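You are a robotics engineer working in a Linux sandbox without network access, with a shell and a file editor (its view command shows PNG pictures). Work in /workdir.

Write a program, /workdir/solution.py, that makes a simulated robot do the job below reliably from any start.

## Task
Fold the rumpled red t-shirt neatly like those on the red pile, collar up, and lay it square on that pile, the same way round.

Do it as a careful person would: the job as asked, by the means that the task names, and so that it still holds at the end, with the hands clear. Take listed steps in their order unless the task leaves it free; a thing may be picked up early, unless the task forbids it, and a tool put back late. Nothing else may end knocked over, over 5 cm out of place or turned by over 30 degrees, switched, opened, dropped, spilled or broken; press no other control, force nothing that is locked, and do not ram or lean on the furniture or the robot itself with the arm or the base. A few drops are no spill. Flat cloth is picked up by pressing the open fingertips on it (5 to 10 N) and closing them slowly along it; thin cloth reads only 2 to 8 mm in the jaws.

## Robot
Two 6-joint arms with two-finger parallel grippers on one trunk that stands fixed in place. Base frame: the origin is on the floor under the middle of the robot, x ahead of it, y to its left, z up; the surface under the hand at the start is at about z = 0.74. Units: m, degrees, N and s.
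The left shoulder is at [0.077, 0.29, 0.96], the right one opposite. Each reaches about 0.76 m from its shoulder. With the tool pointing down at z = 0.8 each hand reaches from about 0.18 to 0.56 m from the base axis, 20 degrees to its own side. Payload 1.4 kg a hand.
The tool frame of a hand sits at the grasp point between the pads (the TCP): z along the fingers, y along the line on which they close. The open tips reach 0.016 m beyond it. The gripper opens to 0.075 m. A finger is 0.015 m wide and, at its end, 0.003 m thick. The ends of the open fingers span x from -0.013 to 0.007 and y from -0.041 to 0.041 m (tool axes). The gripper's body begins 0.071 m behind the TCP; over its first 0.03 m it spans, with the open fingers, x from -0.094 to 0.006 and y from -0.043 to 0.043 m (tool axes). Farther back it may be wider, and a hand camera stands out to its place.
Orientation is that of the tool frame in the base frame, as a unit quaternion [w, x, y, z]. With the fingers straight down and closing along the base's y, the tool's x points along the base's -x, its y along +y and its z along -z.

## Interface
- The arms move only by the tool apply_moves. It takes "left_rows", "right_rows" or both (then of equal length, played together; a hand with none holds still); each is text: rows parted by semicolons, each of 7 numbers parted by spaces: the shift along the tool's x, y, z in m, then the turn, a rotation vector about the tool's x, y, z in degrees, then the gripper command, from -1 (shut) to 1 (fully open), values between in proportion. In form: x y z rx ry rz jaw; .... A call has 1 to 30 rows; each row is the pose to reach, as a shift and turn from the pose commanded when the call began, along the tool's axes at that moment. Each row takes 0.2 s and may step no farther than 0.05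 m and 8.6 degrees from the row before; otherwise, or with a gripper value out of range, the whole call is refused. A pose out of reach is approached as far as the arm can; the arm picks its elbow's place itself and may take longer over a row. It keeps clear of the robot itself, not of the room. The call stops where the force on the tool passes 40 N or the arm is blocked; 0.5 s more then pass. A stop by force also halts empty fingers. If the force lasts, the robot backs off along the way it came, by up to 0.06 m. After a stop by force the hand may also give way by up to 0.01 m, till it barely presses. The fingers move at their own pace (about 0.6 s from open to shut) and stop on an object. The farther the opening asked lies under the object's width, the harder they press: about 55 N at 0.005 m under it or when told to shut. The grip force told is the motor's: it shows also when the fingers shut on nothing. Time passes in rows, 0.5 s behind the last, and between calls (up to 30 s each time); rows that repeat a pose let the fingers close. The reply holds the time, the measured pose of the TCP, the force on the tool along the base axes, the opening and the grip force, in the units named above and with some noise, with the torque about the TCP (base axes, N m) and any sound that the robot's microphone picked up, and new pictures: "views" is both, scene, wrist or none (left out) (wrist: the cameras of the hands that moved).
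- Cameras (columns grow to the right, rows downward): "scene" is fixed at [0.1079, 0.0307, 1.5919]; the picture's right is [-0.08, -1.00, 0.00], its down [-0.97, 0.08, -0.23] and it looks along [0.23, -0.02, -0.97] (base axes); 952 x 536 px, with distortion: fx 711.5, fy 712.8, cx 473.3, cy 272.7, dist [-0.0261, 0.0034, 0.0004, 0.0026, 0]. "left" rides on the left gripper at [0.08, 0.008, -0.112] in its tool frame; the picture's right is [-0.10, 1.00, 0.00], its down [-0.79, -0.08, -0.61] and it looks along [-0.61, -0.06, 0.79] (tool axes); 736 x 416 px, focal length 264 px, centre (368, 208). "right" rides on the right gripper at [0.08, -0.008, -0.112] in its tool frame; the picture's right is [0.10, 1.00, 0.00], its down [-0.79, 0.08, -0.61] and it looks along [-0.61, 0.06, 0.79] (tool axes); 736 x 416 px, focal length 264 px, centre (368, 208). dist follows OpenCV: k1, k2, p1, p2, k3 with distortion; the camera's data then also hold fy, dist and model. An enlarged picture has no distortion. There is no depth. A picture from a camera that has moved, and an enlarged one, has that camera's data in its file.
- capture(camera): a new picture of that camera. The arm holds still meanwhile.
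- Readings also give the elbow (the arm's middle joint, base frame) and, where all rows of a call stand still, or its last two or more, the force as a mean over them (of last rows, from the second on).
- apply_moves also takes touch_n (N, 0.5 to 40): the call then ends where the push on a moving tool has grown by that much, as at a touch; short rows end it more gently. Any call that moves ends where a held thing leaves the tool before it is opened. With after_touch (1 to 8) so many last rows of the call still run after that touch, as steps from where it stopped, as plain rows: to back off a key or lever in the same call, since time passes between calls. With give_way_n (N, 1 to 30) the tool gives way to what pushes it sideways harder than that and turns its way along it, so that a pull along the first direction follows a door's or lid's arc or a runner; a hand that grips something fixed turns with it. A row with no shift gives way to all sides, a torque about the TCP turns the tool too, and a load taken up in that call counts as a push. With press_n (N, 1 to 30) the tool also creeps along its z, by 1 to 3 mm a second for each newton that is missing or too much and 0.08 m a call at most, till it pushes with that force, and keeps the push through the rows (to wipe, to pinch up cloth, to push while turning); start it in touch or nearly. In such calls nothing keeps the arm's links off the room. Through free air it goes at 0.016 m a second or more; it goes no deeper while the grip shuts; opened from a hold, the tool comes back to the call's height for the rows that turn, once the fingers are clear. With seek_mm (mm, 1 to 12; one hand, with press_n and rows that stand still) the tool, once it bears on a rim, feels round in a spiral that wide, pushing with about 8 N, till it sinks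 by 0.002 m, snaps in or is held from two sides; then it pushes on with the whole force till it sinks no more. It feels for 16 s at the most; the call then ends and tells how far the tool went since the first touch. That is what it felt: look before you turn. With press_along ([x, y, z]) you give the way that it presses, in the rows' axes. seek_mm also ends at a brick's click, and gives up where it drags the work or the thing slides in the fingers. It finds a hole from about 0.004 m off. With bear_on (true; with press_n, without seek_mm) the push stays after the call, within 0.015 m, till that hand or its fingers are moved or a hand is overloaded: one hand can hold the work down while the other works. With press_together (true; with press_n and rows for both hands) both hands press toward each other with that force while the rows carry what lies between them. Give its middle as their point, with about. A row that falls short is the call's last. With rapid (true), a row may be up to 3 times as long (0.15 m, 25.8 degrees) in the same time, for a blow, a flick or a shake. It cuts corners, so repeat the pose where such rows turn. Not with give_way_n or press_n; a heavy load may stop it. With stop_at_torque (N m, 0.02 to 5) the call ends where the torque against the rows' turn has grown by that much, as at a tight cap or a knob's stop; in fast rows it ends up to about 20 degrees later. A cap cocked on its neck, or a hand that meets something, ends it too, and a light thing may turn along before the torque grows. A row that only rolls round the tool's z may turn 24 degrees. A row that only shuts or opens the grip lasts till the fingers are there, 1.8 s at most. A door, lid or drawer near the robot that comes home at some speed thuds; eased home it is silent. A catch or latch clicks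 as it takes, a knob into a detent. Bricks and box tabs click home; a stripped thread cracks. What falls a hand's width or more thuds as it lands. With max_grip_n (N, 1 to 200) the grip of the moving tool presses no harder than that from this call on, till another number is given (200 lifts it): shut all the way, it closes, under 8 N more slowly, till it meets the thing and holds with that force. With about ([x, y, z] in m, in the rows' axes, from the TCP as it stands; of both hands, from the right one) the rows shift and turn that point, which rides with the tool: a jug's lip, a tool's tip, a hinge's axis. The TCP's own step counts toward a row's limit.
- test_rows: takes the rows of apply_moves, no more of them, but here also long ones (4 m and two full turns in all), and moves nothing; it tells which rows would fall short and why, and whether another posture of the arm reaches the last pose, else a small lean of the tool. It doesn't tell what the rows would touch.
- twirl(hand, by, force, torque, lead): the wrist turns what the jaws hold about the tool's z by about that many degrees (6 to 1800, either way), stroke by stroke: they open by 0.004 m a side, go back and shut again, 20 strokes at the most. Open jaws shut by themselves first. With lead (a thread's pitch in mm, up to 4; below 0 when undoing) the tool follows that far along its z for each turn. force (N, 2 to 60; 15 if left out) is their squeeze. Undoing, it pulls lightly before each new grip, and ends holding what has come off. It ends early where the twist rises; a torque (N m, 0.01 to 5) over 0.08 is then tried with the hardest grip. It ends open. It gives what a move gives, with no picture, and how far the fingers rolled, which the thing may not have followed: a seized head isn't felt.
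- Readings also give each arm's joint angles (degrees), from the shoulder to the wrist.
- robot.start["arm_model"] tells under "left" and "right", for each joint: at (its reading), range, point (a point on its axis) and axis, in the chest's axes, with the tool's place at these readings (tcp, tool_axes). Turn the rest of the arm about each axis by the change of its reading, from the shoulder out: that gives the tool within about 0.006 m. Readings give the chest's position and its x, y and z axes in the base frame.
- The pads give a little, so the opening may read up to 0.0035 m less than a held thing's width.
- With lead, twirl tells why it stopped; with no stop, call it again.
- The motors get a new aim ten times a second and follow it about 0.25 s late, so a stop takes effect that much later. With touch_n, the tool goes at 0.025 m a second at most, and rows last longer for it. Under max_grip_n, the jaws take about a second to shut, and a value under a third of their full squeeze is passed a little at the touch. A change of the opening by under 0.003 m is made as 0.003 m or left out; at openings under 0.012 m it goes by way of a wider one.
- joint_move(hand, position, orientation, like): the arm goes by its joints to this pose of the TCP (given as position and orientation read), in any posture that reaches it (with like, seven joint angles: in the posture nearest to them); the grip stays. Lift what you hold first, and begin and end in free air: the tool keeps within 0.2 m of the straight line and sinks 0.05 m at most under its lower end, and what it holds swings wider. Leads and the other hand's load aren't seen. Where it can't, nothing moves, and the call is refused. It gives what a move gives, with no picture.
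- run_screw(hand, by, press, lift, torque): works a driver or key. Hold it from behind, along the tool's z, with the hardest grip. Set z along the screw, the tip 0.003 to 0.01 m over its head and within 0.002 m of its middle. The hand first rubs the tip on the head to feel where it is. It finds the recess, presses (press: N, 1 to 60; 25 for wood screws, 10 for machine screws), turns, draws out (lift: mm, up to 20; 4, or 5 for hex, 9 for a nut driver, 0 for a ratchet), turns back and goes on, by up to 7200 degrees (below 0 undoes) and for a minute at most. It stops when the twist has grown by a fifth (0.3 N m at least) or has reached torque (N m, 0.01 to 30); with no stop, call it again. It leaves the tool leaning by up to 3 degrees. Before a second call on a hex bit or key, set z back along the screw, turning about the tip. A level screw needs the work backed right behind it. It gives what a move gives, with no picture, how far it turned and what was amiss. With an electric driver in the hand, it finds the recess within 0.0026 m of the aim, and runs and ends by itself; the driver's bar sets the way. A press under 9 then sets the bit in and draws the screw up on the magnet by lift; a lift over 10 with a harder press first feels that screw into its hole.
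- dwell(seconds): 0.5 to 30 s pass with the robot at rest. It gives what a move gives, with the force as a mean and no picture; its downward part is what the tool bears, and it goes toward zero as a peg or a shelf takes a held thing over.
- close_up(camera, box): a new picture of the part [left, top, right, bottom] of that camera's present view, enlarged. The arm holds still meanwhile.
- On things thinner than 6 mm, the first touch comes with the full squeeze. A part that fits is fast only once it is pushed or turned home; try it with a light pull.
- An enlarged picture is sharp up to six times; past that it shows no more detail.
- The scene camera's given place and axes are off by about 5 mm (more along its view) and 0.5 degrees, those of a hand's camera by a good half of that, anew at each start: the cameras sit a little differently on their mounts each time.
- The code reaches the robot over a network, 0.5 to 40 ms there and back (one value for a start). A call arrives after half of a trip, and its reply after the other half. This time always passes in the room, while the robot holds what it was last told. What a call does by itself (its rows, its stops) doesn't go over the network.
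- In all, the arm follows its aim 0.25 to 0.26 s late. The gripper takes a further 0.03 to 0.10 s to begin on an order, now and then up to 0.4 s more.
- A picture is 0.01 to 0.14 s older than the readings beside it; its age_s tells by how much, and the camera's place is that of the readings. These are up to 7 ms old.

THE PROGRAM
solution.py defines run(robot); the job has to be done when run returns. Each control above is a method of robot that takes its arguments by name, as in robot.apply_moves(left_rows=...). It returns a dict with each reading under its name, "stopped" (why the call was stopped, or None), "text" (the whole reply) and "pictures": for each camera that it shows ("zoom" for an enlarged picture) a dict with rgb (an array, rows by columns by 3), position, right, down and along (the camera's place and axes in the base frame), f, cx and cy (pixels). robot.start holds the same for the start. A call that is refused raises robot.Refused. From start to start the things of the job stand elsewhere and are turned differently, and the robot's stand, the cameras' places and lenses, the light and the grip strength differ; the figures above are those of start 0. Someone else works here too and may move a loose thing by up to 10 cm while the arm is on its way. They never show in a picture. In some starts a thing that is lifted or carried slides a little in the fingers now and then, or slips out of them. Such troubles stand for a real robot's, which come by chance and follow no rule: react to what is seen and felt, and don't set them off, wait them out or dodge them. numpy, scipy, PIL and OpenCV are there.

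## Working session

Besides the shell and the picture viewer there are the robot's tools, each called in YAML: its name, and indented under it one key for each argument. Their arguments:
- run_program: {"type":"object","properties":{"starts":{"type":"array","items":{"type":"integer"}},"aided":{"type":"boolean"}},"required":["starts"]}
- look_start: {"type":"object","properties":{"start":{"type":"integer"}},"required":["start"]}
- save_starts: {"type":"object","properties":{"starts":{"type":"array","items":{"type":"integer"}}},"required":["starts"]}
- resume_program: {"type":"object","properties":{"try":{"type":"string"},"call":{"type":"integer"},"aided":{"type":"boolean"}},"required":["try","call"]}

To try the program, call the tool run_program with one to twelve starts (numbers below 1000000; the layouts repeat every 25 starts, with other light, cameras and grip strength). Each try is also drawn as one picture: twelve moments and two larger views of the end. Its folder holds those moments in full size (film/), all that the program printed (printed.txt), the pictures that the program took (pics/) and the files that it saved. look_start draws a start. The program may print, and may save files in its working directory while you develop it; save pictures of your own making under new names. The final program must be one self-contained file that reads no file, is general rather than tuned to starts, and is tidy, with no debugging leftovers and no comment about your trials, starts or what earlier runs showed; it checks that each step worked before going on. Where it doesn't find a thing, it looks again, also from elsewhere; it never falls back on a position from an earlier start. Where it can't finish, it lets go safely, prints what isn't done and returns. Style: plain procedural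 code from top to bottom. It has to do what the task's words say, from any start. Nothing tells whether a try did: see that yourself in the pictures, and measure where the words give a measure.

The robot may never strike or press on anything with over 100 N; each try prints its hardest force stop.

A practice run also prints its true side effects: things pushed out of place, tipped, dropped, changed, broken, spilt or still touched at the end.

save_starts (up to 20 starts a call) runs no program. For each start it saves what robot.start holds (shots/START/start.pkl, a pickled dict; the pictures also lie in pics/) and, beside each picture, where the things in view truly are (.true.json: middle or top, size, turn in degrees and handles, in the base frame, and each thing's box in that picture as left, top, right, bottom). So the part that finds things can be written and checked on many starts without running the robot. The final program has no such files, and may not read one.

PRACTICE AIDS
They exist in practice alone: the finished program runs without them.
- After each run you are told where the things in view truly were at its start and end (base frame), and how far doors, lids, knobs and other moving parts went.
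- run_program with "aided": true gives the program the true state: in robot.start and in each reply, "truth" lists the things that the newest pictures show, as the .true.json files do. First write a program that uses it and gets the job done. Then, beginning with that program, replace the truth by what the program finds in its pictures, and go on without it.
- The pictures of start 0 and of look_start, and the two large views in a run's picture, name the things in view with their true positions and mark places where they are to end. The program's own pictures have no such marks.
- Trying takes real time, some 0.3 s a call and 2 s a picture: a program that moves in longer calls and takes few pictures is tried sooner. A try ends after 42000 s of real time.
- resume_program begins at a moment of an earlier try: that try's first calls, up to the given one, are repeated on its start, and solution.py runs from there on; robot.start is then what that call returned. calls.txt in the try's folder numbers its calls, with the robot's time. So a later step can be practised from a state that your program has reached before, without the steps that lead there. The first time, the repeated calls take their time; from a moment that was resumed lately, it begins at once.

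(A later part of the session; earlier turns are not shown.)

```bash
cd /workdir; ls; ls runs | tail -20; wc -l src/* solution.py; cat dev/build.sh
```

```text
dev
pics
runs
shots
solution.py
src
start0
063_start6016
063_start6023
063_start6114
063_start6119
063_start6122
063_start6209
063_start6214
063_start6222
064_start7102
064_start7108
064_start7109
064_start7113
064_start7114
064_start7115
064_start7119
064_start7122
064_start7134
064_start7139
064_start7144
064_start7147
   125 src/a_head.py
   159 src/b_arm.py
   177 src/c_move.py
   182 src/d_see.py
   190 src/e_find.py
   242 src/f_plan.py
   449 src/g_steps.py
  1524 solution.py
  3048 total
#!/bin/bash
cd /workdir; cat src/?_*.py > solution.py
```

```bash
cd /workdir; cat src/a_head.py src/b_arm.py src/c_move.py
```

```text
"""Folds the rumpled t-shirt like those on the pile and lays it on that pile.

The shirt is opened and smoothed by hanging it from both hands and drawing it onto the table: by its
cuffs, then by its hem. Hung from one fold line and laid down to and fro, it becomes a strip with
both sides turned under. Lifted across its middle, the strip doubles, and so it is laid on the pile.
Every step is chosen from a fresh look at the shirt, so a step that fails is made good.
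"""
import cv2
import numpy as np
from scipy.spatial import cKDTree
from scipy.spatial.transform import Rotation

# The robot. A pose is: fingertip x, y, z, yaw, lean toward x, lean toward y, opening.
HANDS = ("left", "right")
SIDE = {"left": 1, "right": -1}
BASE = {"left": np.array([0.06, 0.3, 0.96]), "right": np.array([0.06, -0.3, 0.96])}
JOINT_LOW = np.array([-148, -88, 20, -88, 2, -118])
JOINT_HIGH = np.array([173, 118, 175, 88, 178, 118])
TRUNK = np.array([0.163, 0.42, 0.85])
RADII = np.array([0.015, 0.035, 0.06, 0.025, 0.04, 0.04, 0.05, 0.045, 0.055, 0.065, 0.05])
TIP = 0.017
FINGER_EDGE = 0.0003
EMPTY_JAWS = 0.0012
HEM_LAYERS = 0.0021
TWO_LAYERS = 0.0028
THREE_LAYERS = 0.005
PARKS = {"left": (0.2, 0.56), "right": (0.14, -0.58)}
LEANS = np.array([(x, y) for x in range(-80, 81, 10) for y in range(-80, 81, 10) if np.hypot(x, y) < 87], float)
LEVEL_LEANS = np.array([(along, across) for along in range(-35, 41, 5) for across in (-1, 0, 1)], float)

# The table and the shirts. Places on a shirt are reckoned from the hull of its printed boat.
TABLE = 0.74
TABLE_SIZE = np.array([0.55, 0.9])
PILE_TO_TABLE_MIDDLE = (0.06, 0.3)
PILE_HEIGHT = 0.042
FOLDED_SIZE = np.array([0.222, 0.182])
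ROUNDED_RIM = 0.003
HALF_BODY = 0.157
STRIP_WIDTH = 0.164
SIDE_FOLD = 0.076
LAST_FOLD = -0.054
MOST_MISS = 0.025
MOST_STICKING_OUT = 0.015
MOST_CREASE = 0.06
HULL_TO_MIDDLE = 0.08
PRINT_AREA = 0.0036
MOST_ROUNDS = 36

# Ways to lay down cloth that hangs from both hands, reckoned from where the hands end: (toward the
# cloth, to the left). A path's places are: toward the cloth, height, and how much higher one hand is.
BY_CORNERS = {"span": 0.37, "path": [(0.325, 0.4, 0.04), (0.28, 0.32, 0.04), (0.1, 0.125, 0.02), (0, 0.03, -0.02)],
              "covers": [(-0.03, 0.2), (-0.01, -0.18), (0.1, -0.18), (0.22, 0.19), (0.22, -0.1), (0.35, 0)]}
BY_CUFFS = {"span": 0.42, "path": [(0.33, 0.36, 0), (0.31, 0.29, 0), (0.08, 0.09, 0), (0, 0.02, 0)],
            "covers": [(q, k * t) for q, t in ((-0.06, 0.05), (-0.04, 0.21), (0.05, 0.22), (0.17, 0.16), (0.3, 0.15)) for k in (1, -1)]}
BY_HEM = {"span": 0.29, "path": [(0.435, 0.44, 0), (0.415, 0.395, 0), (0.21, 0.21, 0), (0.06, 0.06, 0), (0, 0.014, 0)],
          "covers": [(q, k * t) for q, t in ((0, 0.14), (0.12, 0.16), (0.25, 0.185), (0.35, 0.17), (0.4, 0.06)) for k in (1, -1)]}
BY_RIM = dict(BY_CUFFS, span=0.44, path=[(0.35, 0.43, 0), (0.33, 0.32, 0), (0.08, 0.09, 0), (0, 0.02, 0)])
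BY_FOLD = {"span": 0.11, "path": [(0.225, 0.315, 0), (0.22, 0.205, 0), (0.03, 0.05, 0), (0, 0.02, 0)],
           "covers": [(q, t) for q in (-0.04, 0.1, 0.235) for t in (-0.13, 0.13)]}
TO_AND_FRO = {"span": 0.38, "path": [(-0.03, 0.335, 0), (-0.025, 0.293, 0), (0.116, 0.153, 0), (0.21, 0.141, 0),
                                     (0.146, 0.136, 0), (0.035, 0.045, 0), (0, 0.017, 0)],
              "covers": [(q, t) for q in (-0.025, 0.17) for t in np.linspace(-0.22, 0.22, 9)]}
ONTO_PILE = [(0.122, 0.296), (0.119, 0.249), (0.03, 0.182), (-0.059, 0.094), (-0.095, 0.057)]

# Charts are views from straight above, in which each cell holds what is seen there.
CELL = 0.002
GRID = np.stack(np.meshgrid(np.arange(0.1, 0.95, CELL), np.arange(-0.8, 0.8, CELL), indexing="ij"), -1)
UNSEEN, OTHER, BLUE, PALE, RED = range(5)

state = {}
import os, re, time, pickle  # dbg
np.set_printoptions(precision=3, suppress=True, linewidth=200)  # dbg
T0 = time.time()  # dbg
def dbg(*a): print(f"[{time.time()-T0:.0f}|{state['reply'].get('time_s')}]", *a, file=open("log.txt", "a"))  # dbg
def which(): return int(re.search(r"start(\d+)", os.getcwd()).group(1))  # dbg
def V(name): return {**dict(redo=0, once=0, strip=0), **VARIANTS.get(int(os.environ.get("VAR", which() // 100 % 10)), {})}[name]  # dbg
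VARIANTS = {7: dict(redo=1), 1: dict(once=1), 2: dict(strip=1, once=1)}  # dbg
def keep(name, **k): state["kept"] = state.get("kept", 0) + 1; pickle.dump(dict(k, state={a: b for a, b in state.items() if a not in ("robot", "last", "steps")}), open(f"k{state['kept']:02d}_{name}.pkl", "wb"))  # dbg


# ---------------------------------------------------------------- plane geometry

def unit(v):
    v = np.asarray(v, float)
    return v / (length(v)[..., None] + 1e-12)


def length(v):
    return np.sqrt(np.einsum("...i,...i", v, v))


def way(angle):
    return np.stack([np.cos(np.radians(angle)), np.sin(np.radians(angle))], -1)


def heading(v):
    return np.degrees(np.arctan2(v[..., 1], v[..., 0]))


def wrap(angle, period=360):
    return (angle + period / 2) % period - period / 2


def into(frame, points):
    """Points as (ahead, to the left) in a frame, which is (x, y, heading)."""
    return (points - frame[:2]) @ way([frame[2], frame[2] + 90]).T


def out_of(frame, points):
    return frame[:2] + np.asarray(points) @ way([frame[2], frame[2] + 90])


def ahead_of(frame, by):
    return np.r_[out_of(frame, [by, 0]), frame[2]]


def inside(frame, size, points):
    """How far the points lie inside the rectangle of that size around the frame."""
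    margins = size / 2 - np.abs(into(frame, points))
    return np.minimum(margins[..., 0], margins[..., 1])


def bearing(hand, point):
    return heading(point[..., :2] - BASE[hand][:2])


# ---------------------------------------------------------------- the arms' postures

def tool_axes(poses):
    angles = np.radians(np.atleast_2d(poses)[:, 3:6])
    zero = np.zeros(len(angles))
    lean = Rotation.from_rotvec(np.c_[angles[:, 2], -angles[:, 1], zero])
    yaw = Rotation.from_rotvec(np.c_[zero, zero, angles[:, 0]])
    return lean.as_matrix() @ yaw.as_matrix() * [-1, 1, -1]


def measured(hand):
    reply = state["reply"]
    axes = Rotation.from_quat(np.roll(reply[hand + "_orientation"], -1)).as_matrix()
    lean = unit(axes[:2, 2]) * np.degrees(np.arccos(np.clip(-axes[2, 2], -1, 1)))
    pose = np.r_[reply[hand + "_position"] + TIP * axes[:, 2], 0, lean, reply[hand + "_width"]]
    yaw = -heading((tool_axes(pose)[0].T @ axes)[:, 0])
    pose[3] = bearing(hand, pose) + wrap(yaw - bearing(hand, pose))
    return pose


def arm_shape(hand, poses):
    """The room left in the joints, as a length, and the centres of balls that cover hand and arm."""
    poses = np.atleast_2d(poses)
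    axes, tip, up = tool_axes(poses), poses[:, :3], np.array([0, 0, 1.0])
    wrist = tip - axes @ [0.044, 0, 0.1665 + TIP]
    out = unit((wrist - BASE[hand]) * [1, 1, 0])
    across = np.cross(up, out)
    pitch = np.arctan2((axes[:, :, 2] * out).sum(1), axes[:, 2, 2]) % (2 * np.pi)
    link = out * np.sin(pitch)[:, None] + up * np.cos(pitch)[:, None]
    motor = np.cross(link, across)
    shoulder, knuckle = BASE[hand] + 0.02 * out, wrist - 0.0738 * link
    span = length(knuckle - shoulder)
    bend = np.arccos(np.clip((span**2 - 0.264**2 - 0.2522**2) / (2 * 0.264 * 0.2522), -1, 1))
    swing = np.arctan2(((knuckle - shoulder) * out).sum(1), knuckle[:, 2] - shoulder[:, 2])
    swing -= np.arctan2(0.2522 * np.sin(bend), 0.264 + 0.2522 * np.cos(bend))
    elbow = shoulder + 0.264 * (out * np.sin(swing)[:, None] + up * np.cos(swing)[:, None])
    roll = np.arctan2(-(axes[:, :, 1] * motor).sum(1), -(axes[:, :, 0] * motor).sum(1))
    joints = np.degrees(np.c_[-SIDE[hand] * np.arctan2(out[:, 1], out[:, 0]), swing, bend + 0.24,
                              pitch - swing - bend - 0.24, np.arccos((axes[:, :, 2] * across).sum(1)), roll])
    slack = np.minimum(np.minimum(joints - JOINT_LOW, JOINT_HIGH - joints).min(1) / 500, 0.512 - span)
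    balls = [tip + axes @ p for p in ([0, 0, -0.015], [-0.02, 0, -0.06], [-0.044, 0, -0.105], [0.08, 0, -0.133])]
    balls += [wrist, wrist + 0.062 * motor] + [knuckle + k * (elbow - knuckle) for k in (0, 0.33, 0.66, 1)]
    return slack, np.stack(balls + [(elbow + shoulder) / 2], 1)


def levers(hand, pose):
    """How far the fingertips rise or sink for each radian of the shoulder, the elbow and the first two joints of the wrist."""
    balls = arm_shape(hand, pose)[1][0]
    out, motor = way(bearing(hand, balls[4])), unit(balls[5] - balls[4])
    return np.r_[(pose[:2] - [BASE[hand][:2], balls[9, :2], balls[6, :2]]) @ out, np.cross(motor, pose[:3] - balls[4])[2]]


def sag(hand, pose):
    """How much lower the fingertips truly are than they read, going by the heights at which they have met the table."""
    arms, heights = state["touches"][hand][:, :4], state["touches"][hand][:, 4]
    return levers(hand, pose) @ np.linalg.solve(arms.T @ arms + 0.0035 * np.eye(4), arms.T @ heights)


def note_touch(hand):
    """Notes the height at which the hand presses on the cloth, unless that is too far off to be the table's."""
    pose = measured(hand)
    slope = tool_axes(pose)[0, 2, 0]
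    height = pose[2] - TABLE - max(-0.007 * slope, 0.013 * slope) - 0.0025
    dbg("touch", hand, round(height * 1000), "expected", round(sag(hand, pose) * 1000))  # dbg
    if abs(height - sag(hand, pose)) < 0.022:
        state["touches"][hand] = np.vstack([state["touches"][hand], np.r_[levers(hand, pose), height]])


def from_wall(points):
    """How far points lie before the wall behind the table. Till the table is found, the arms stay near."""
    if "table" not in state:
        return 0.62 - points[..., 0]
    return TABLE_SIZE[0] / 2 - (points[..., :2] - state["table"][:2]) @ way(state["table"][2])


def clearance(hand, poses, stretch=0.0):
    """How far each pose is from the wall, the table, the pile, the robot's own body and, plus the stretch, a joint's end."""
    slack, balls = arm_shape(hand, poses)
    wall = from_wall(balls) - RADII - 0.015
    trunk = length(np.maximum(np.abs(balls) - TRUNK, 0)) - RADII
    table = balls[:, 2:, 2] - TABLE - RADII[2:] * 0.8
    if "pile" in state:
        beside = np.maximum(-inside(state["pile"], FOLDED_SIZE, balls[:, 2:, :2] - state["offset"]), 0)
        table = np.minimum(table, np.hypot(beside, balls[:, 2:, 2] - TABLE - PILE_HEIGHT) - RADII[2:])
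    posts = balls[:, :6, None] - list(BASE.values())
    posts[..., 2] = np.maximum(posts[..., 2] - 0.2, 0)
    posts = length(posts).min(2) - RADII[:6] - 0.055
    return np.minimum(slack + stretch, np.concatenate([wall, trunk, table, posts], 1).min(1))


def arms_apart(left, right):
    """The gaps between two arms, given as their balls. Elbows get more room, as they lag when the hands rise."""
    radii = RADII + 0.02 * (np.arange(len(RADII)) > 7)
    return (length(left[..., :, None, :] - right[..., None, :, :]) - radii - radii[:, None]).min((-2, -1))


def leaned(hand, poses, checked):
    """The poses, each with the least further lean that makes it reachable and, unless that is checked already, clear."""
    further = np.arange(-60, 96, 5.0)
    tries = np.repeat(poses[:, None], len(further), 1)
    tries[..., 4:6] += further[:, None] * way(bearing(hand, poses))[:, None]
    room = arm_shape(hand, tries.reshape(-1, 7))[0] + 0.002 if checked else clearance(hand, tries.reshape(-1, 7))
    return tries[np.arange(len(poses)), np.argmax(np.minimum(room, 0.004).reshape(len(poses), -1) - np.abs(further) * 2e-5, 1)]


def turned_to_reach(hand, pose):
    """The pose, turned about the vertical by as little as brings it within reach."""
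    turns = np.arange(-30, 31, 3.0)
    tries = np.array([np.r_[pose[:3], pose[3] + turn, out_of([0, 0, turn], pose[4:6]), pose[6]] for turn in turns])
    return tries[np.argmax(np.minimum(clearance(hand, tries), 0.003) - np.abs(turns) * 1e-4)]


def postures(hand, wish, level, before, give):
    """Poses at the wished fingertip place, with their costs. Level ones set both fingertips down within 2 mm.

    However a hand leans, its jaws are to close across the wished yaw, give or take so many degrees.
    """
    usual = bearing(hand, wish) if before is None else before[hand][3]
    wish = np.r_[wish[:3], usual + wrap(wish[3] - usual), wish[4:]]
    yaws = wish[3] + give * np.linspace(-2.25, 2.25, 13 if level else 7)
    leans = np.tile(LEANS, (len(yaws), 1, 1))
    if level:
        leans = np.array([out_of([0, 0, yaw], LEVEL_LEANS * [1, 0.11 / wish[6]]) for yaw in yaws])
    poses = np.tile(wish, (*leans.shape[:2], 1))
    poses[..., 3], poses[..., 4:6] = yaws[:, None], leans
    poses = poses.reshape(-1, 7)
    cost = length((poses - wish)[:, 3:6] / [give, 35, 35]) ** 2
    if level:
        cost += 1.5 * np.tile(np.abs(LEVEL_LEANS[:, 1]), len(yaws))
    askew = poses[:, 3] - heading(poses[:, 4:6])
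    roll = wrap(heading(way(askew) * np.c_[np.cos(np.radians(length(poses[:, 4:6]))), np.ones(len(poses))]) - askew)
    poses[:, 3] += roll
    cost += (roll / 40) ** 2 + np.maximum(0.015 - clearance(hand, poses, 0.008 * level), 0) * 1500
    cost += np.maximum(np.abs(poses[:, 3] - bearing(hand, wish)) - 120, 0)
    if before is not None:
        cost += length((poses - before[hand])[:, 4:6] / 70) ** 2
    best = np.argsort(cost)[:70]
    return poses[best], cost[best]


def stance(wishes, level=False, before=None, give=20):
    """Reachable poses for one hand or both, as like the wished ones as may be, and how awkward they are."""
    poses, costs = zip(*[postures(hand, wishes[hand], level, before, give) if hand in wishes else (state[hand][None], np.zeros(1))
                         for hand in HANDS])
    gap = arms_apart(arm_shape("left", poses[0])[1][:, None], arm_shape("right", poses[1])[1])
    cost = costs[0][:, None] + costs[1] + np.maximum(0.015 - gap, 0) * 1500
    best = np.unravel_index(np.argmin(cost), cost.shape)
    chosen = {hand: choices[k] for hand, choices, k in zip(HANDS, poses, best) if hand in wishes}
    return {hand: pose + np.eye(7)[2] * sag(hand, pose) for hand, pose in chosen.items()}, cost[best]


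def stances(all_wishes, give=20):
    """The legs of a move through these wishes, with postures that follow smoothly on one another."""
    legs = [present()]
    for wishes in all_wishes:
        legs.append(dict(stance(wishes, before=legs[-1], give=give)[0], step=0.04))
    return legs[1:]


# ---------------------------------------------------------------- moving

def play(paths, rapid=False):
    """Sends the hands along their paths, a pose a row. Tells whether they got to the end."""
    for hand, path in paths.items():  # dbg
        if clearance(hand, path).min() < 0: dbg("!! tight", hand, path[clearance(hand, path).argmin()], clearance(hand, path).min().round(3))  # dbg
    if least_gap(paths) < 0.003: dbg("!! arms", least_gap(paths).round(3))  # dbg
    for first in range(0, len(next(iter(paths.values()))), 30):
        rows = {}
        for hand, path in paths.items():
            part = np.vstack([state[hand], path[first:first + 30]])
            axes = tool_axes(part)
            tcp = part[:, :3] - TIP * axes[:, :, 2]
            turn = np.degrees(Rotation.from_matrix(axes[0].T @ axes).as_rotvec())
            numbers = np.c_[(tcp - tcp[0]) @ axes[0], turn, np.clip(part[:, 6] / 0.0375 - 1, -1, 1)]
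            rows[hand + "_rows"] = ";".join(" ".join(f"{v:.5f}" for v in row) for row in numbers[1:])
        try:
            reply = state["reply"] = state["robot"].apply_moves(rapid=rapid, **rows)
        except state["robot"].Refused as refusal:
            print("A move was refused:", refusal)
            return False
        cut_short = reply["stopped"] or "out of reach" in reply["text"] or "now the measured one" in reply["text"]
        for hand, path in paths.items():
            end = path[first:first + 30][-1]
            state[hand] = np.r_[measured(hand)[:6], state[hand][6]] if cut_short else end
        dbg("   ", *[f"|{h[0]} {measured(h)[:3]} {measured(h)[3:6].round()} e={((measured(h) - state[h])[:3] * 1000).round()} F={reply[h + '_contact_force']} w={reply[h + '_width']}" for h in paths], [l for l in reply["text"].split("\n") if l and not l.startswith(("time_s", "left_", "right_", "chest", "left joints", "right joints"))] or "")  # dbg
        if cut_short:
            return False
    return True


def route(legs):
    """Cuts legs into rows. A leg maps hands to their next poses, and may give the "step" of a row and say that it is "checked"."""
    paths = {hand: [state[hand]] for hand in HANDS if any(hand in leg for leg in legs)}
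    limits = []
    for leg in legs:
        step = leg.get("step", 0.044)
        turn = 7.5 * max(step / 0.044, 1)
        ways = {hand: leg.get(hand, path[-1]) - path[-1] for hand, path in paths.items()}
        count = int(max(max(length(w[:3]) / step, length(w[3:6]) / turn) for w in ways.values()) + 0.99) or 1
        limits += [1.1 * turn] * count
        for hand, path in paths.items():
            path.extend(leaned(hand, path[-1] + np.outer(np.arange(1, count + 1) / count, ways[hand]), "checked" in leg))
    turns = [Rotation.from_matrix(tool_axes(path)) for path in paths.values()]
    parts = (np.degrees(np.max([(t[:-1].inv() * t[1:]).magnitude() for t in turns], 0)) // limits + 1).astype(int)
    times = np.concatenate([k + np.arange(1, n + 1) / n for k, n in enumerate(parts)])
    return {hand: np.stack([np.interp(times, np.arange(len(path)), column) for column in np.transpose(path)], 1)
            for hand, path in paths.items()}


def least_gap(paths):
    return arms_apart(*[arm_shape(hand, paths.get(hand, state[hand]))[1] for hand in HANDS]).min()


def move(*legs):
    return play(route(legs))


def pose_at(point, height, yaw, opening=0.0, lean=(0, 0)):
    """A pose over a place on the charts, which lie a little off from where the hands reckon they are."""
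    if inside(state["pile"], FOLDED_SIZE, point) > -0.02 and height > 0:
        height = max(height, PILE_HEIGHT + 0.012)
    point = point - max(0.035 - from_wall(point), 0) * way(state["table"][2])
    return np.r_[point + state["offset"], TABLE + height, yaw, lean, opening]


def raised(poses, by, opening=None):
    return {hand: np.r_[p[:2], p[2] + by, p[3:6], p[6] if opening is None else opening] for hand, p in poses.items()}


def present(hands=HANDS):
    return {hand: state[hand] for hand in hands}


def travel(goals, first=()):
    """Swings empty hands round their shoulders to the goals, clear above all that lies on the table."""
    legs = [{} for _ in range(4)]
    for hand, goal in goals.items():
        ends = np.array([first[-1].get(hand, state[hand]) if first else state[hand], goal])
        radii, angles = length(ends[:, :2] - BASE[hand][:2]), bearing(hand, ends)
        far = length(ends[1, :2] - ends[0, :2]) > 0.06
        for leg, share, least in zip(legs, (0, 0.33, 0.67, 1), (0.1, 0.15, 0.15, 0.1)):
            blend = np.array([1 - share, share])
            leg[hand] = blend @ ends
            leg[hand][:3] = *(BASE[hand][:2] + blend @ radii * way(blend @ angles)), max(leg[hand][2], TABLE + least * far)
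    found = []
    for order in ([HANDS], [["left"], ["right"]], [["right"], ["left"]])[:2 * len(goals) - 1]:
        swing = [dict({h: leg[h] for h in hands if h in leg}, step=0.075) for hands in order for leg in legs]
        found.append(route([*first, *swing, goals]))
        if least_gap(found[-1]) > 0.003:
            break
    return play(max(found, key=lambda paths: round(least_gap(paths), 3)), rapid=True)


def unwind(hand, goal):
    """Brings an arm that is caught in a wrong posture to the goal by its joints."""
    robot, axes = state["robot"], tool_axes(goal)[0]
    try:
        state["reply"] = robot.joint_move(hand=hand, position=(goal[:3] - TIP * axes[:, 2]).tolist(), like=list(robot.start[hand + "_joint angles"]),
                                          orientation=np.roll(Rotation.from_matrix(axes).as_quat(), 1).tolist())
        dbg("!! unwound", hand, measured(hand), goal, state["reply"]["text"])  # dbg
        state[hand] = np.r_[(measured(hand) if state["reply"]["stopped"] else goal)[:6], state[hand][6]]
    except robot.Refused as refusal:
        print("A move was refused:", refusal)


def park(first=()):
    """Takes both arms out of the scene camera's view of the table."""
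    goals = {}
    for hand in HANDS:
        place = np.array(PARKS[hand])
        if length(state[hand][:2] - place) > 0.02:
            roll = np.clip(state[hand][3] - bearing(hand, place), -70, 70)
            goals[hand] = np.r_[place, TABLE + 0.22, bearing(hand, place) + roll, 0, 0, 0.035]
    if goals and not travel(goals, first):
        for hand, goal in goals.items():
            if not travel({hand: goal}):
                unwind(hand, goal)
    for hand in goals:
        if length((measured(hand) - state[hand])[:6] / [1, 1, 1, 300, 300, 300]) > 0.02:
            dbg("!! resync", hand, measured(hand) - state[hand])  # dbg
            state[hand] = np.r_[measured(hand)[:6], state[hand][6]]


def let_go():
    """Opens the fingers a little where they are, draws them out of the cloth and parks the arms."""
    shut = present([hand for hand in HANDS if state[hand][6] == 0])
    legs = [raised(shut, by, 0.028) for by in (0.003, 0.006, 0.055) if shut]
    for hand in shut:
        legs[-1][hand][:2] -= 0.04 * tool_axes(shut[hand])[0, :2, 2]
    park(legs)


def holds(hand):
    return state[hand][6] == 0 and EMPTY_JAWS < state["reply"][hand + "_width"] < 0.02


def press(goals, force):
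    """Presses the open fingertips on the cloth at the goals, and tells whether they got there."""
    lags = {hand: (measured(hand) - state[hand])[2] for hand in goals}
    lags = {hand: lag - np.clip(lag, -0.002, 0.002) for hand, lag in lags.items()}
    close = {hand: goal + np.eye(7)[2] * (0.002 + FINGER_EDGE * length(goal[4:6])) for hand, goal in goals.items()}
    if not move(dict(raised(goals, 0.026), checked=True), dict(close, step=0.0075, checked=True)):
        return False
    for _ in range(9):
        pushes = {h: state["reply"][h + "_contact_force"][2] + 1500 * ((measured(h) - state[h])[2] - lags[h]) for h in goals}
        deeper = {h: state[h] - np.eye(7)[2] * np.clip((force - pushes[h]) / 2500, 0.002, 0.005) for h in goals if pushes[h] < force}
        if not deeper or not move(dict(deeper, checked=True)):
            break
    return True


def shut_along(hands):
    """Shuts the fingers along what they press on."""
    shut = raised(present(hands), -0.001, 0)
    for pose in shut.values():
        pose[:2] -= 0.002 * way(pose[3])
    move(*[dict(leg, checked=True) for leg in (shut, shut, raised(shut, 0.002))])
    if any(state["reply"][hand + "_width"] > 0.009 for hand in hands):
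        move(dict(raised(present(hands), 0, 0), checked=True))


def between(left, right):
    """The true way from the right fingertips to the left ones, given the hands' poses."""
    return (left - right)[:3] - np.r_[state["bias"]["left"] - state["bias"]["right"], sag("left", left) - sag("right", right)]


def tauten(most):
    """Draws the hands apart till the cloth between them holds them back, and gives their distance."""
    while True:
        across, span = between(state["left"], state["right"]), length(between(*map(measured, HANDS)))
        apart = {hand: state[hand] + np.r_[SIDE[hand] * 0.01 * unit(across), 0, 0, 0, 0] for hand in HANDS}
        apart = {hand: pose for hand, pose in apart.items() if from_wall(pose[:2] - state["offset"]) > 0.03}
        if length(across) - span > 0.009 or length(across) > most or not apart or not move(apart):
            return span
```

```bash
cd /workdir; cat src/d_see.py src/e_find.py
```

```text
# ---------------------------------------------------------------- pictures

def disc(radius):
    return cv2.getStructuringElement(cv2.MORPH_ELLIPSE, (2 * radius + 1, 2 * radius + 1))


def grown(mask, radius):
    return cv2.dilate(mask.astype(np.uint8), disc(radius)) > 0


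def shrunk(mask, radius):
    return cv2.erode(mask.astype(np.uint8), disc(radius), borderValue=0) > 0


def patches(mask, least_area):
    """The connected parts of a chart's mask with their holes filled, the largest first."""
    borders = cv2.findContours(mask.astype(np.uint8), cv2.RETR_EXTERNAL, cv2.CHAIN_APPROX_SIMPLE)[0]
    borders = sorted((b for b in borders if cv2.contourArea(b) * CELL**2 > least_area), key=cv2.contourArea)
    return [cv2.fillPoly(np.zeros(mask.shape, np.uint8), [b], 1) > 0 for b in borders[::-1]]


def area(mask):
    return np.count_nonzero(mask) * CELL**2


def value_at(chart, points):
    cells = np.clip(np.rint((points - GRID[0, 0]) / CELL).astype(int), 0, np.array(chart.shape) - 1)
    return chart[cells[..., 0], cells[..., 1]]


def camera_axes(picture):
    return np.array([picture["right"], picture["down"], picture["along"]])


def project(picture, points):
    """The column, row and depth at which points appear in a picture."""
    x, y, depth = np.moveaxis(((points - picture["position"]) @ camera_axes(picture).T).astype(np.float32), -1, 0)
    x, y = (np.clip(v / np.maximum(depth, 1e-4), -2, 2) for v in (x, y))
    k1, k2, p1, p2, k3 = picture.get("dist", np.zeros(5))
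    r = x * x + y * y
    gain = 1 + r * (k1 + r * (k2 + r * k3))
    x, y = x * gain + 2 * p1 * x * y + p2 * (r + 2 * x * x), y * gain + p1 * (r + 2 * y * y) + 2 * p2 * x * y
    return picture["f"] * x + picture["cx"], picture.get("fy", picture["f"]) * y + picture["cy"], depth


def from_above(picture, image, height):
    """An image of the picture's size, charted as if all in it lay at that height over the table."""
    columns, rows, _ = project(picture, np.dstack([GRID, np.full(GRID.shape[:2], TABLE + height)]))
    return cv2.remap(image, columns.astype(np.float32), rows.astype(np.float32), cv2.INTER_NEAREST)


def behind_gripper(column, row, opening):
    """By how many pixels a place in a hand's picture lies within the outline of its own gripper."""
    halves = np.array([-150, 14, 52, 90, 160]) + opening * np.array([-900, 950, 1350, 1700, 700])
    return np.minimum(np.interp(row, [0, 160, 225, 285, 310], halves) - np.abs(column - 368), row - 160)


def sort_colours(picture, camera):
    """What each pixel shows. The shirt's front is red; its back and its sleeves are pale. Shade and glare falsify colours."""
    red, green, blue = np.moveaxis(np.log(cv2.GaussianBlur(picture["rgb"].astype(np.float32), (0, 0), 1) + 4), -1, 0)
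    redness = red - green - 0.55 * (green - blue)
    kinds = np.full(red.shape, OTHER, np.uint8)
    glare, shade = np.maximum(red - 5.5, 0), np.maximum(3.4 - red, 0)
    cloth = redness > 0.2 + np.maximum(green - blue - 0.4, 0) + 0.5 * shade - 1.8 * glare
    if camera == "scene":
        cloth &= red > np.percentile(red, 95) - 1.75
    if cloth.any():
        kinds[cloth] = PALE
        level = np.percentile(redness[cloth], 70)
        level = max(level, 0.85 * state["first red"].setdefault(camera, level))
        kinds[cloth & (cv2.blur(redness, (3, 3)) > 0.72 * level)] = RED
    kinds[blue - green > 0.03] = BLUE
    for hand in HANDS:
        if hand == camera:
            kinds[behind_gripper(*np.indices(kinds.shape)[::-1], state["reply"][hand + "_width"]) > 0] = UNSEEN
            continue
        for column, row, depth, radius in zip(*project(picture, arm_shape(hand, measured(hand))[1][0]), RADII):
            if depth > 0.08:
                cv2.circle(kinds, (int(column), int(row)), int(picture["f"] * (radius + 0.012) / depth), UNSEEN, -1)
    return kinds


def take_picture(camera):
    reply = state["robot"].capture(camera=camera)
    picture = dict(reply["pictures"][camera])
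    if camera in HANDS:
        picture["position"] = picture["position"] - np.eye(3)[2] * sag(camera, measured(camera))
    state["truth"] = reply.get("truth") or state.get("truth")  # dbg
    picture["kinds"] = sort_colours(picture, camera)
    if camera == "scene": state["scene"] = {k: v for k, v in picture.items() if k not in ("rgb", "kinds")}  # dbg
    state["last"] = picture  # dbg
    return picture


def chart_of(picture, height=0.006):
    return from_above(picture, picture["kinds"], height)


def overlook(hand, frame, size):
    """A pose from which the hand's camera sees a rectangle on the table, from as nearly above it as it can."""
    place, view, focal = state["mounts"][hand]
    leans = LEANS[length(LEANS) < 65]
    yaws = bearing(hand, frame) + np.arange(-105, 106, 15)
    poses = np.array([(0, 0, 0, yaw, *lean, 0) for yaw in yaws for lean in leans])
    axes = tool_axes(poses)
    marks = out_of(frame, [size * (i, j) for i in np.linspace(-0.5, 0.5, 5) for j in np.linspace(-0.5, 0.5, 5)])
    found = []
    for back, height in ((0, 0.42), (0.07, 0.42), (0.14, 0.4), (0.21, 0.38)):
        eye = np.r_[out_of(frame, [-back, 0]), TABLE + height]
        x, y, depth = np.moveaxis((np.c_[marks, np.full(len(marks), TABLE + 0.04)] - eye) @ axes @ view.T, -1, 0)
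        column, row = 368 + focal * x / np.maximum(depth, 0.01), 208 + focal * y / np.maximum(depth, 0.01)
        free = np.min([-behind_gripper(column, row, 0), row, 416 - row, 350 - np.abs(column - 368)], (0, 2))
        poses[:, :3] = eye - axes @ place
        cost = np.maximum(22 - free, 0) / 5 + np.maximum(0.015 - clearance(hand, poses), 0) * 2000 + back * 15
        cost += length(poses[:, 4:6]) / 60 + np.abs(poses[:, 3] - state[hand][3]) / 200
        found.append((cost.min(), poses[cost.argmin()].copy()))
    return min(found, key=lambda f: f[0])[1]


def edges(mask, seen):
    """The (row, column) places along a mask's edge where both sides are seen, and the way outward at each."""
    soft = cv2.GaussianBlur(mask.astype(np.float32), (0, 0), 1.2)
    at = np.nonzero((soft > 0.5) & ~shrunk(soft > 0.5, 1) & shrunk(seen, 5))
    outward = -unit(np.stack([slope[at] for slope in np.gradient(soft)], -1))
    return np.stack(at, -1) + outward / 2, outward


def corrected(picture, tip, error):
    """A hand's picture with its camera turned about the fingertips and shifted."""
    turn = Rotation.from_rotvec(error[3:]).as_matrix()
    axes = {name: turn @ picture[name] for name in ("right", "down", "along")}
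    return dict(picture, position=tip + turn @ (picture["position"] - tip) + error[:3], **axes)


def landing(picture, pixels):
    """Where the rays through (row, column) places meet cloth that lies on the table."""
    slopes = (pixels[:, ::-1] - [picture["cx"], picture["cy"]]) / picture["f"]
    rays = np.c_[slopes, np.ones(len(slopes))] @ camera_axes(picture)
    return picture["position"][:2] + rays[:, :2] * (picture["position"][2] - TABLE - 0.006) / np.maximum(-rays[:, 2:], 0.01)


def by_pile(picture, points, margin):
    """Whether places on the table lie at the pile, or behind it as the picture sees them."""
    eye = picture["position"]
    on_sight_line = points + (eye[:2] - points) * PILE_HEIGHT / (eye[2] - TABLE)
    return inside(state["pile"], FOLDED_SIZE, np.array([points, on_sight_line])).max(0) > -margin


def register(hand, picture, chart):
    """Fits the cloth's edges in a hand's picture to the chart: the hand's error, and the share of edges that fit."""
    cells, normals = edges(chart >= PALE, chart != UNSEEN)
    marks = GRID[0, 0] + cells * CELL
    cloth, light = picture["kinds"] >= PALE, cv2.blur(picture["rgb"][..., 0], (5, 5))
    dark = shrunk(~cloth & (light < 0.33 * np.percentile(light, 95)), 6)
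    pixels, outward = edges(cloth & grown(shrunk(cloth, 6), 12), (picture["kinds"] != UNSEEN) & ~grown(dark, 6))
    tip, eye = measured(hand)[:3], picture["position"]
    spots = landing(picture, pixels)
    steep = length(spots - eye[:2]) < 2.5 * (eye[2] - TABLE)
    free = ~by_pile(picture, spots - state["offset"], 0.03) & (inside(state["table"], TABLE_SIZE, spots) > 0)
    chosen = np.flatnonzero(steep & free)[::2]
    expected, spread = np.r_[-state["offset"], 0, 0, 0, 0], np.array([state["doubt"]] * 2 + [0.008] + [0.05] * 3)
    if len(chosen) < 30 or len(marks) < 30:
        return expected, 0
    pixels, outward, error = pixels[chosen], outward[chosen], expected
    tree = cKDTree(np.c_[marks, 0.02 * normals])
    for gate in np.geomspace(0.03, 0.004, 14):
        spots = landing(corrected(picture, tip, error), pixels)
        steps = landing(corrected(picture, tip, error), pixels + outward) - spots
        nearest = tree.query(np.c_[spots, 0.02 * unit(steps)])[1]
        normal, miss = normals[nearest], spots - marks[nearest]
        charted = value_at(chart, spots) != UNSEEN
        slant = np.abs((normal * (spots - eye[:2])).sum(1)) / (eye[2] - TABLE)
        weight = charted * np.sqrt(np.minimum(length(steps), 0.002) / 0.01) / (0.0015 + 0.004 * slant + 0.01 * length(spots - tip[:2]))
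        weight /= 1 + (length(miss) / gate) ** 2
        moved = [landing(corrected(picture, tip, error + 1e-4 * e), pixels) - spots for e in np.eye(6)]
        slopes = (np.array(moved) * normal).sum(-1).T / 1e-4
        system = np.vstack([slopes * weight[:, None], np.diag(1 / spread)])
        wanted = np.r_[-(miss * normal).sum(1) * weight, (expected - error) / spread]
        error = error + np.linalg.lstsq(system, wanted, rcond=None)[0]
    return error, np.count_nonzero(charted & (length(miss) < 0.005 + 0.006 * slant)) / max(np.count_nonzero(charted), 30)


# ---------------------------------------------------------------- the pile and the table

def find_print(chart, garment):
    """The frame of the boat on a garment, at its hull and headed for the collar, and how much of it shows."""
    hulls = patches(garment & (chart == BLUE), 0.0003)
    if not hulls:
        return None, 0
    hull = GRID[hulls[0]]
    white = GRID[garment & (chart == OTHER)] - hull.mean(0)
    white = white[length(white) < 0.09]
    if len(white) < 150:
        return None, 0
    up = np.linalg.eigh(np.cov(hull.T))[1][:, 0]
    up *= np.sign(up @ white.mean(0))
    return np.r_[hull.mean(0), heading(up)], (len(hull) + len(white)) * CELL**2 / PRINT_AREA


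def find_pile(picture):
    """The frame of the pile's top shirt as a picture shows it, or None."""
    chart = chart_of(picture, PILE_HEIGHT)
    near = length(GRID - state["pile"][:2]) < 0.22 if "pile" in state else True
    for patch in patches((chart >= PALE) & near, 0.012):
        boat, shown = find_print(chart, patch)
        if shown > 0.75 and area(patch) < 0.055:
            return ahead_of(boat, HULL_TO_MIDDLE)
    return None


def follow_pile(scene):
    """Notes where the pile is now, if the scene picture shows it."""
    pile = find_pile(scene)
    if pile is not None and length((pile - state["pile"]) / [1, 1, 200]) < 0.14:
        state["pile"] = pile


def feel_for_pile():
    """Looks at the pile's print from just above it, and gives its middle as the hands reckon places."""
    pile = state["pile"]
    middle = pile[:2] + state["offset"]
    for _ in range(3):
        wish = np.r_[middle - 0.035 * way(pile[2]), TABLE + PILE_HEIGHT + 0.045, pile[2], 0, 0, 0]
        travel(stance({"right": wish})[0])
        chart = chart_of(take_picture("right"), PILE_HEIGHT)
        hulls = patches((chart == BLUE) & (length(GRID - middle + HULL_TO_MIDDLE * way(pile[2])) < 0.1), 0.0002)
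        if not hulls:
            break
        guess, middle = middle, GRID[hulls[0]].mean(0) + HULL_TO_MIDDLE * way(pile[2])
        dbg("pile felt", guess, middle, area(hulls[0]), (chart[grown(hulls[0], 2)] == UNSEEN).any())  # dbg
        if not (chart[grown(hulls[0], 2)] == UNSEEN).any():
            break
    return middle


def search_pile(scene):
    """Looks with the hands' cameras at places beside the shirt that the scene camera misses."""
    chart = chart_of(scene)
    cloth = patches(chart >= PALE, 0.012)
    centre = GRID[cloth[0] if cloth else chart != UNSEEN].mean(0)
    places = [centre + reach * way(angle) for angle, reach in ((-90, 0.3), (0, 0), (-45, 0.3), (90, 0.3), (45, 0.3))]
    for place in sorted(places, key=lambda p: (chart[length(GRID - p) < 0.16] != UNSEEN).all()):
        hand = "left" if place[1] > 0.1 else "right"
        travel({hand: overlook(hand, np.r_[place, bearing(hand, place)], np.array([0.26, 0.3]))})
        pile = find_pile(take_picture(hand))
        dbg("search", place, pile)  # dbg
        if pile is not None:
            return pile
        park()
    return None


def find_table(scene, guess):
    """Fits the table's outline, which is brighter than what surrounds it, near a guess."""
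    bright = np.log(cv2.GaussianBlur(scene["rgb"].astype(np.float32), (0, 0), 1.5)[..., :2].mean(-1) + 20)
    chart = chart_of(scene, 0)
    usable = shrunk((chart != UNSEEN) & (chart != RED), 6) & ((GRID[..., 0] > 0.235) | (np.abs(GRID[..., 1]) > 0.52))
    slopes = np.stack(np.gradient(from_above(scene, bright, 0)), -1)
    usable &= length(slopes) > 0.008
    places, slopes = GRID[usable], slopes[usable] / np.maximum(length(slopes[usable]), 0.03)[:, None]
    shifts = np.arange(-0.14, 0.14, 0.004)
    found = []
    for angle in guess[2] + np.arange(-9, 9.1, 0.5):
        frame = np.r_[guess[:2], angle]
        at, rise = into(frame, places), slopes @ way([angle, angle + 90]).T
        score, shift = 0, np.zeros(2)
        for axis in (0, 1):
            votes = -60 * np.abs(shifts[1:] - 0.002)
            for side in (1, -1):
                weights = np.maximum(-side * rise[:, axis] - np.abs(rise[:, 1 - axis]), 0)
                weights *= np.abs(at[:, 1 - axis]) < TABLE_SIZE[1 - axis] / 2
                counts = np.histogram(at[:, axis] - side * TABLE_SIZE[axis] / 2, shifts, weights=weights)[0]
                votes = votes + np.convolve(counts, [0.25, 0.5, 0.25], "same")
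            score, shift[axis] = score + votes.max(), shifts[votes.argmax()] + 0.002
        found.append((score, np.r_[out_of(frame, shift), angle]))
    return max(found, key=lambda f: f[0])[1]


def survey():
    """Finds the pile and the table that it lies on."""
    park()
    scene = take_picture("scene")
    pile = seen_from_above = find_pile(scene)
    if pile is None:
        pile = search_pile(scene)
    if pile is None:
        return False
    state["pile"] = pile
    state["table"] = find_table(scene, np.r_[out_of(pile, PILE_TO_TABLE_MIDDLE), pile[2]])
    if seen_from_above is None:
        pile[2] = state["table"][2]
        pile[:2] = feel_for_pile()
        state["table"] = find_table(scene, np.r_[out_of(pile, PILE_TO_TABLE_MIDDLE), pile[2]])
    in_view = from_above(scene, np.ones(scene["kinds"].shape, np.uint8), 0)
    state["in view"] = CELL * (cv2.distanceTransform(in_view, cv2.DIST_L2, 3) - cv2.distanceTransform(1 - in_view, cv2.DIST_L2, 3))
    dbg("pile", pile, "table", state["table"], into(state["table"], pile[:2]))  # dbg
    return True


# ---------------------------------------------------------------- the shirt

def chart_beside_pile(picture):
    """A chart of the table in which the pile, and what it hides, counts as unseen."""
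    return np.where(by_pile(picture, GRID, 0.012), UNSEEN, chart_of(picture))


def look():
    """Charts the shirt with the arms out of the way. A hand's camera adds what the scene camera misses."""
    park()
    scene = take_picture("scene")
    if not state["covered"]:
        follow_pile(scene)
    chart = chart_beside_pile(scene)
    on_table = inside(state["table"], TABLE_SIZE, GRID)
    for looks in range(3):
        found = patches(grown(shrunk((chart >= BLUE) & (on_table > -0.02) & (GRID[..., 0] > TRUNK[0]), 1), 1) & grown(chart >= PALE, 8), 0.012)
        hidden = (chart == UNSEEN) & (on_table > 0.01) & (inside(state["pile"], FOLDED_SIZE, GRID) < -0.05)
        missing = GRID[hidden & grown(found[0], 2)] if found else GRID[shrunk(hidden, 25) & (GRID[..., 0] > 0.2)]
        if len(missing) < 50 or looks == 2:
            break
        place = missing[length(missing - missing[0]) < 0.35].mean(0)
        hand = "left" if place[1] > 0 else "right"
        travel({hand: overlook(hand, np.r_[place, bearing(hand, place)], np.array([0.22, 0.22]))})
        picture = take_picture(hand)
        error, fit = register(hand, picture, chart)
        dbg("filled in", hand, place, error[:3], np.degrees(error[3:]).round(1), round(fit, 2))  # dbg
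        chart = np.where(chart == UNSEEN, chart_beside_pile(corrected(picture, measured(hand)[:3], error)), chart)
    keep("look", chart=chart, mask=found[0] if found else None)  # dbg
    return describe(chart, found[0]) if found else None


def section(places, axis, at):
    """Where places begin and end along the line on which the coordinate of that axis has this value."""
    on_line = places[np.abs(places[:, axis] - at) < 0.003, 1 - axis]
    return np.array([on_line.min() - 0.001, on_line.max() + 0.001]) if len(on_line) else np.zeros(2)


def describe(chart, mask):
    """The shirt's outline and pale parts. Where its front shows, also its frame: the hull, the way to the neck."""
    pale = [GRID[patch] for patch in patches(grown(shrunk(mask & (chart == PALE), 2), 2), 0.0002)]
    shirt = {"chart": chart, "mask": mask, "points": GRID[mask], "pale": pale, "frame": None, "neck": None}
    boat, shown = find_print(chart, mask)
    if shown < 0.45:
        boat, shown = find_print(chart, patches(shrunk(grown(mask, 16), 16) | mask, 0)[0])
    if shown < 0.45:
        return shirt
    necks = [part for part in pale if length(into(boat, part.mean(0)) - [0.16, 0]) < 0.05 and len(part) < 1000]
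    if necks:
        shirt["neck"] = necks[0].mean(0)
        shirt["pale"] = [part for part in pale if part is not necks[0]]
    return dict(shirt, frame=boat)


def sections_in_view(shirt, frame, stations):
    """Those of the distances ahead at which both rims of the shirt are seen, and where the rims lie there."""
    places = into(frame, shirt["points"])
    rims = np.array([section(places, 0, at) for at in stations])
    outside = out_of(frame, np.dstack([np.c_[stations, stations], rims + [-0.005, 0.005]]))
    seen = (value_at(shirt["chart"], outside) != UNSEEN).all(1)
    return (stations[seen], rims[seen]) if seen.sum() > 2 else (stations, rims)


def straightened(shirt, stations):
    """A frame along the middle of the shirt's outline at these distances ahead of the hull, and the shirt in it."""
    frame = shirt["frame"]
    for _ in range(2):
        seen, rims = sections_in_view(shirt, frame, stations)
        slope, aside = np.polyfit(seen, rims.mean(1), 1)
        frame = np.r_[out_of(frame, [0, aside]), frame[2] + np.degrees(np.arctan(slope))]
    return frame, into(frame, shirt["points"])
```

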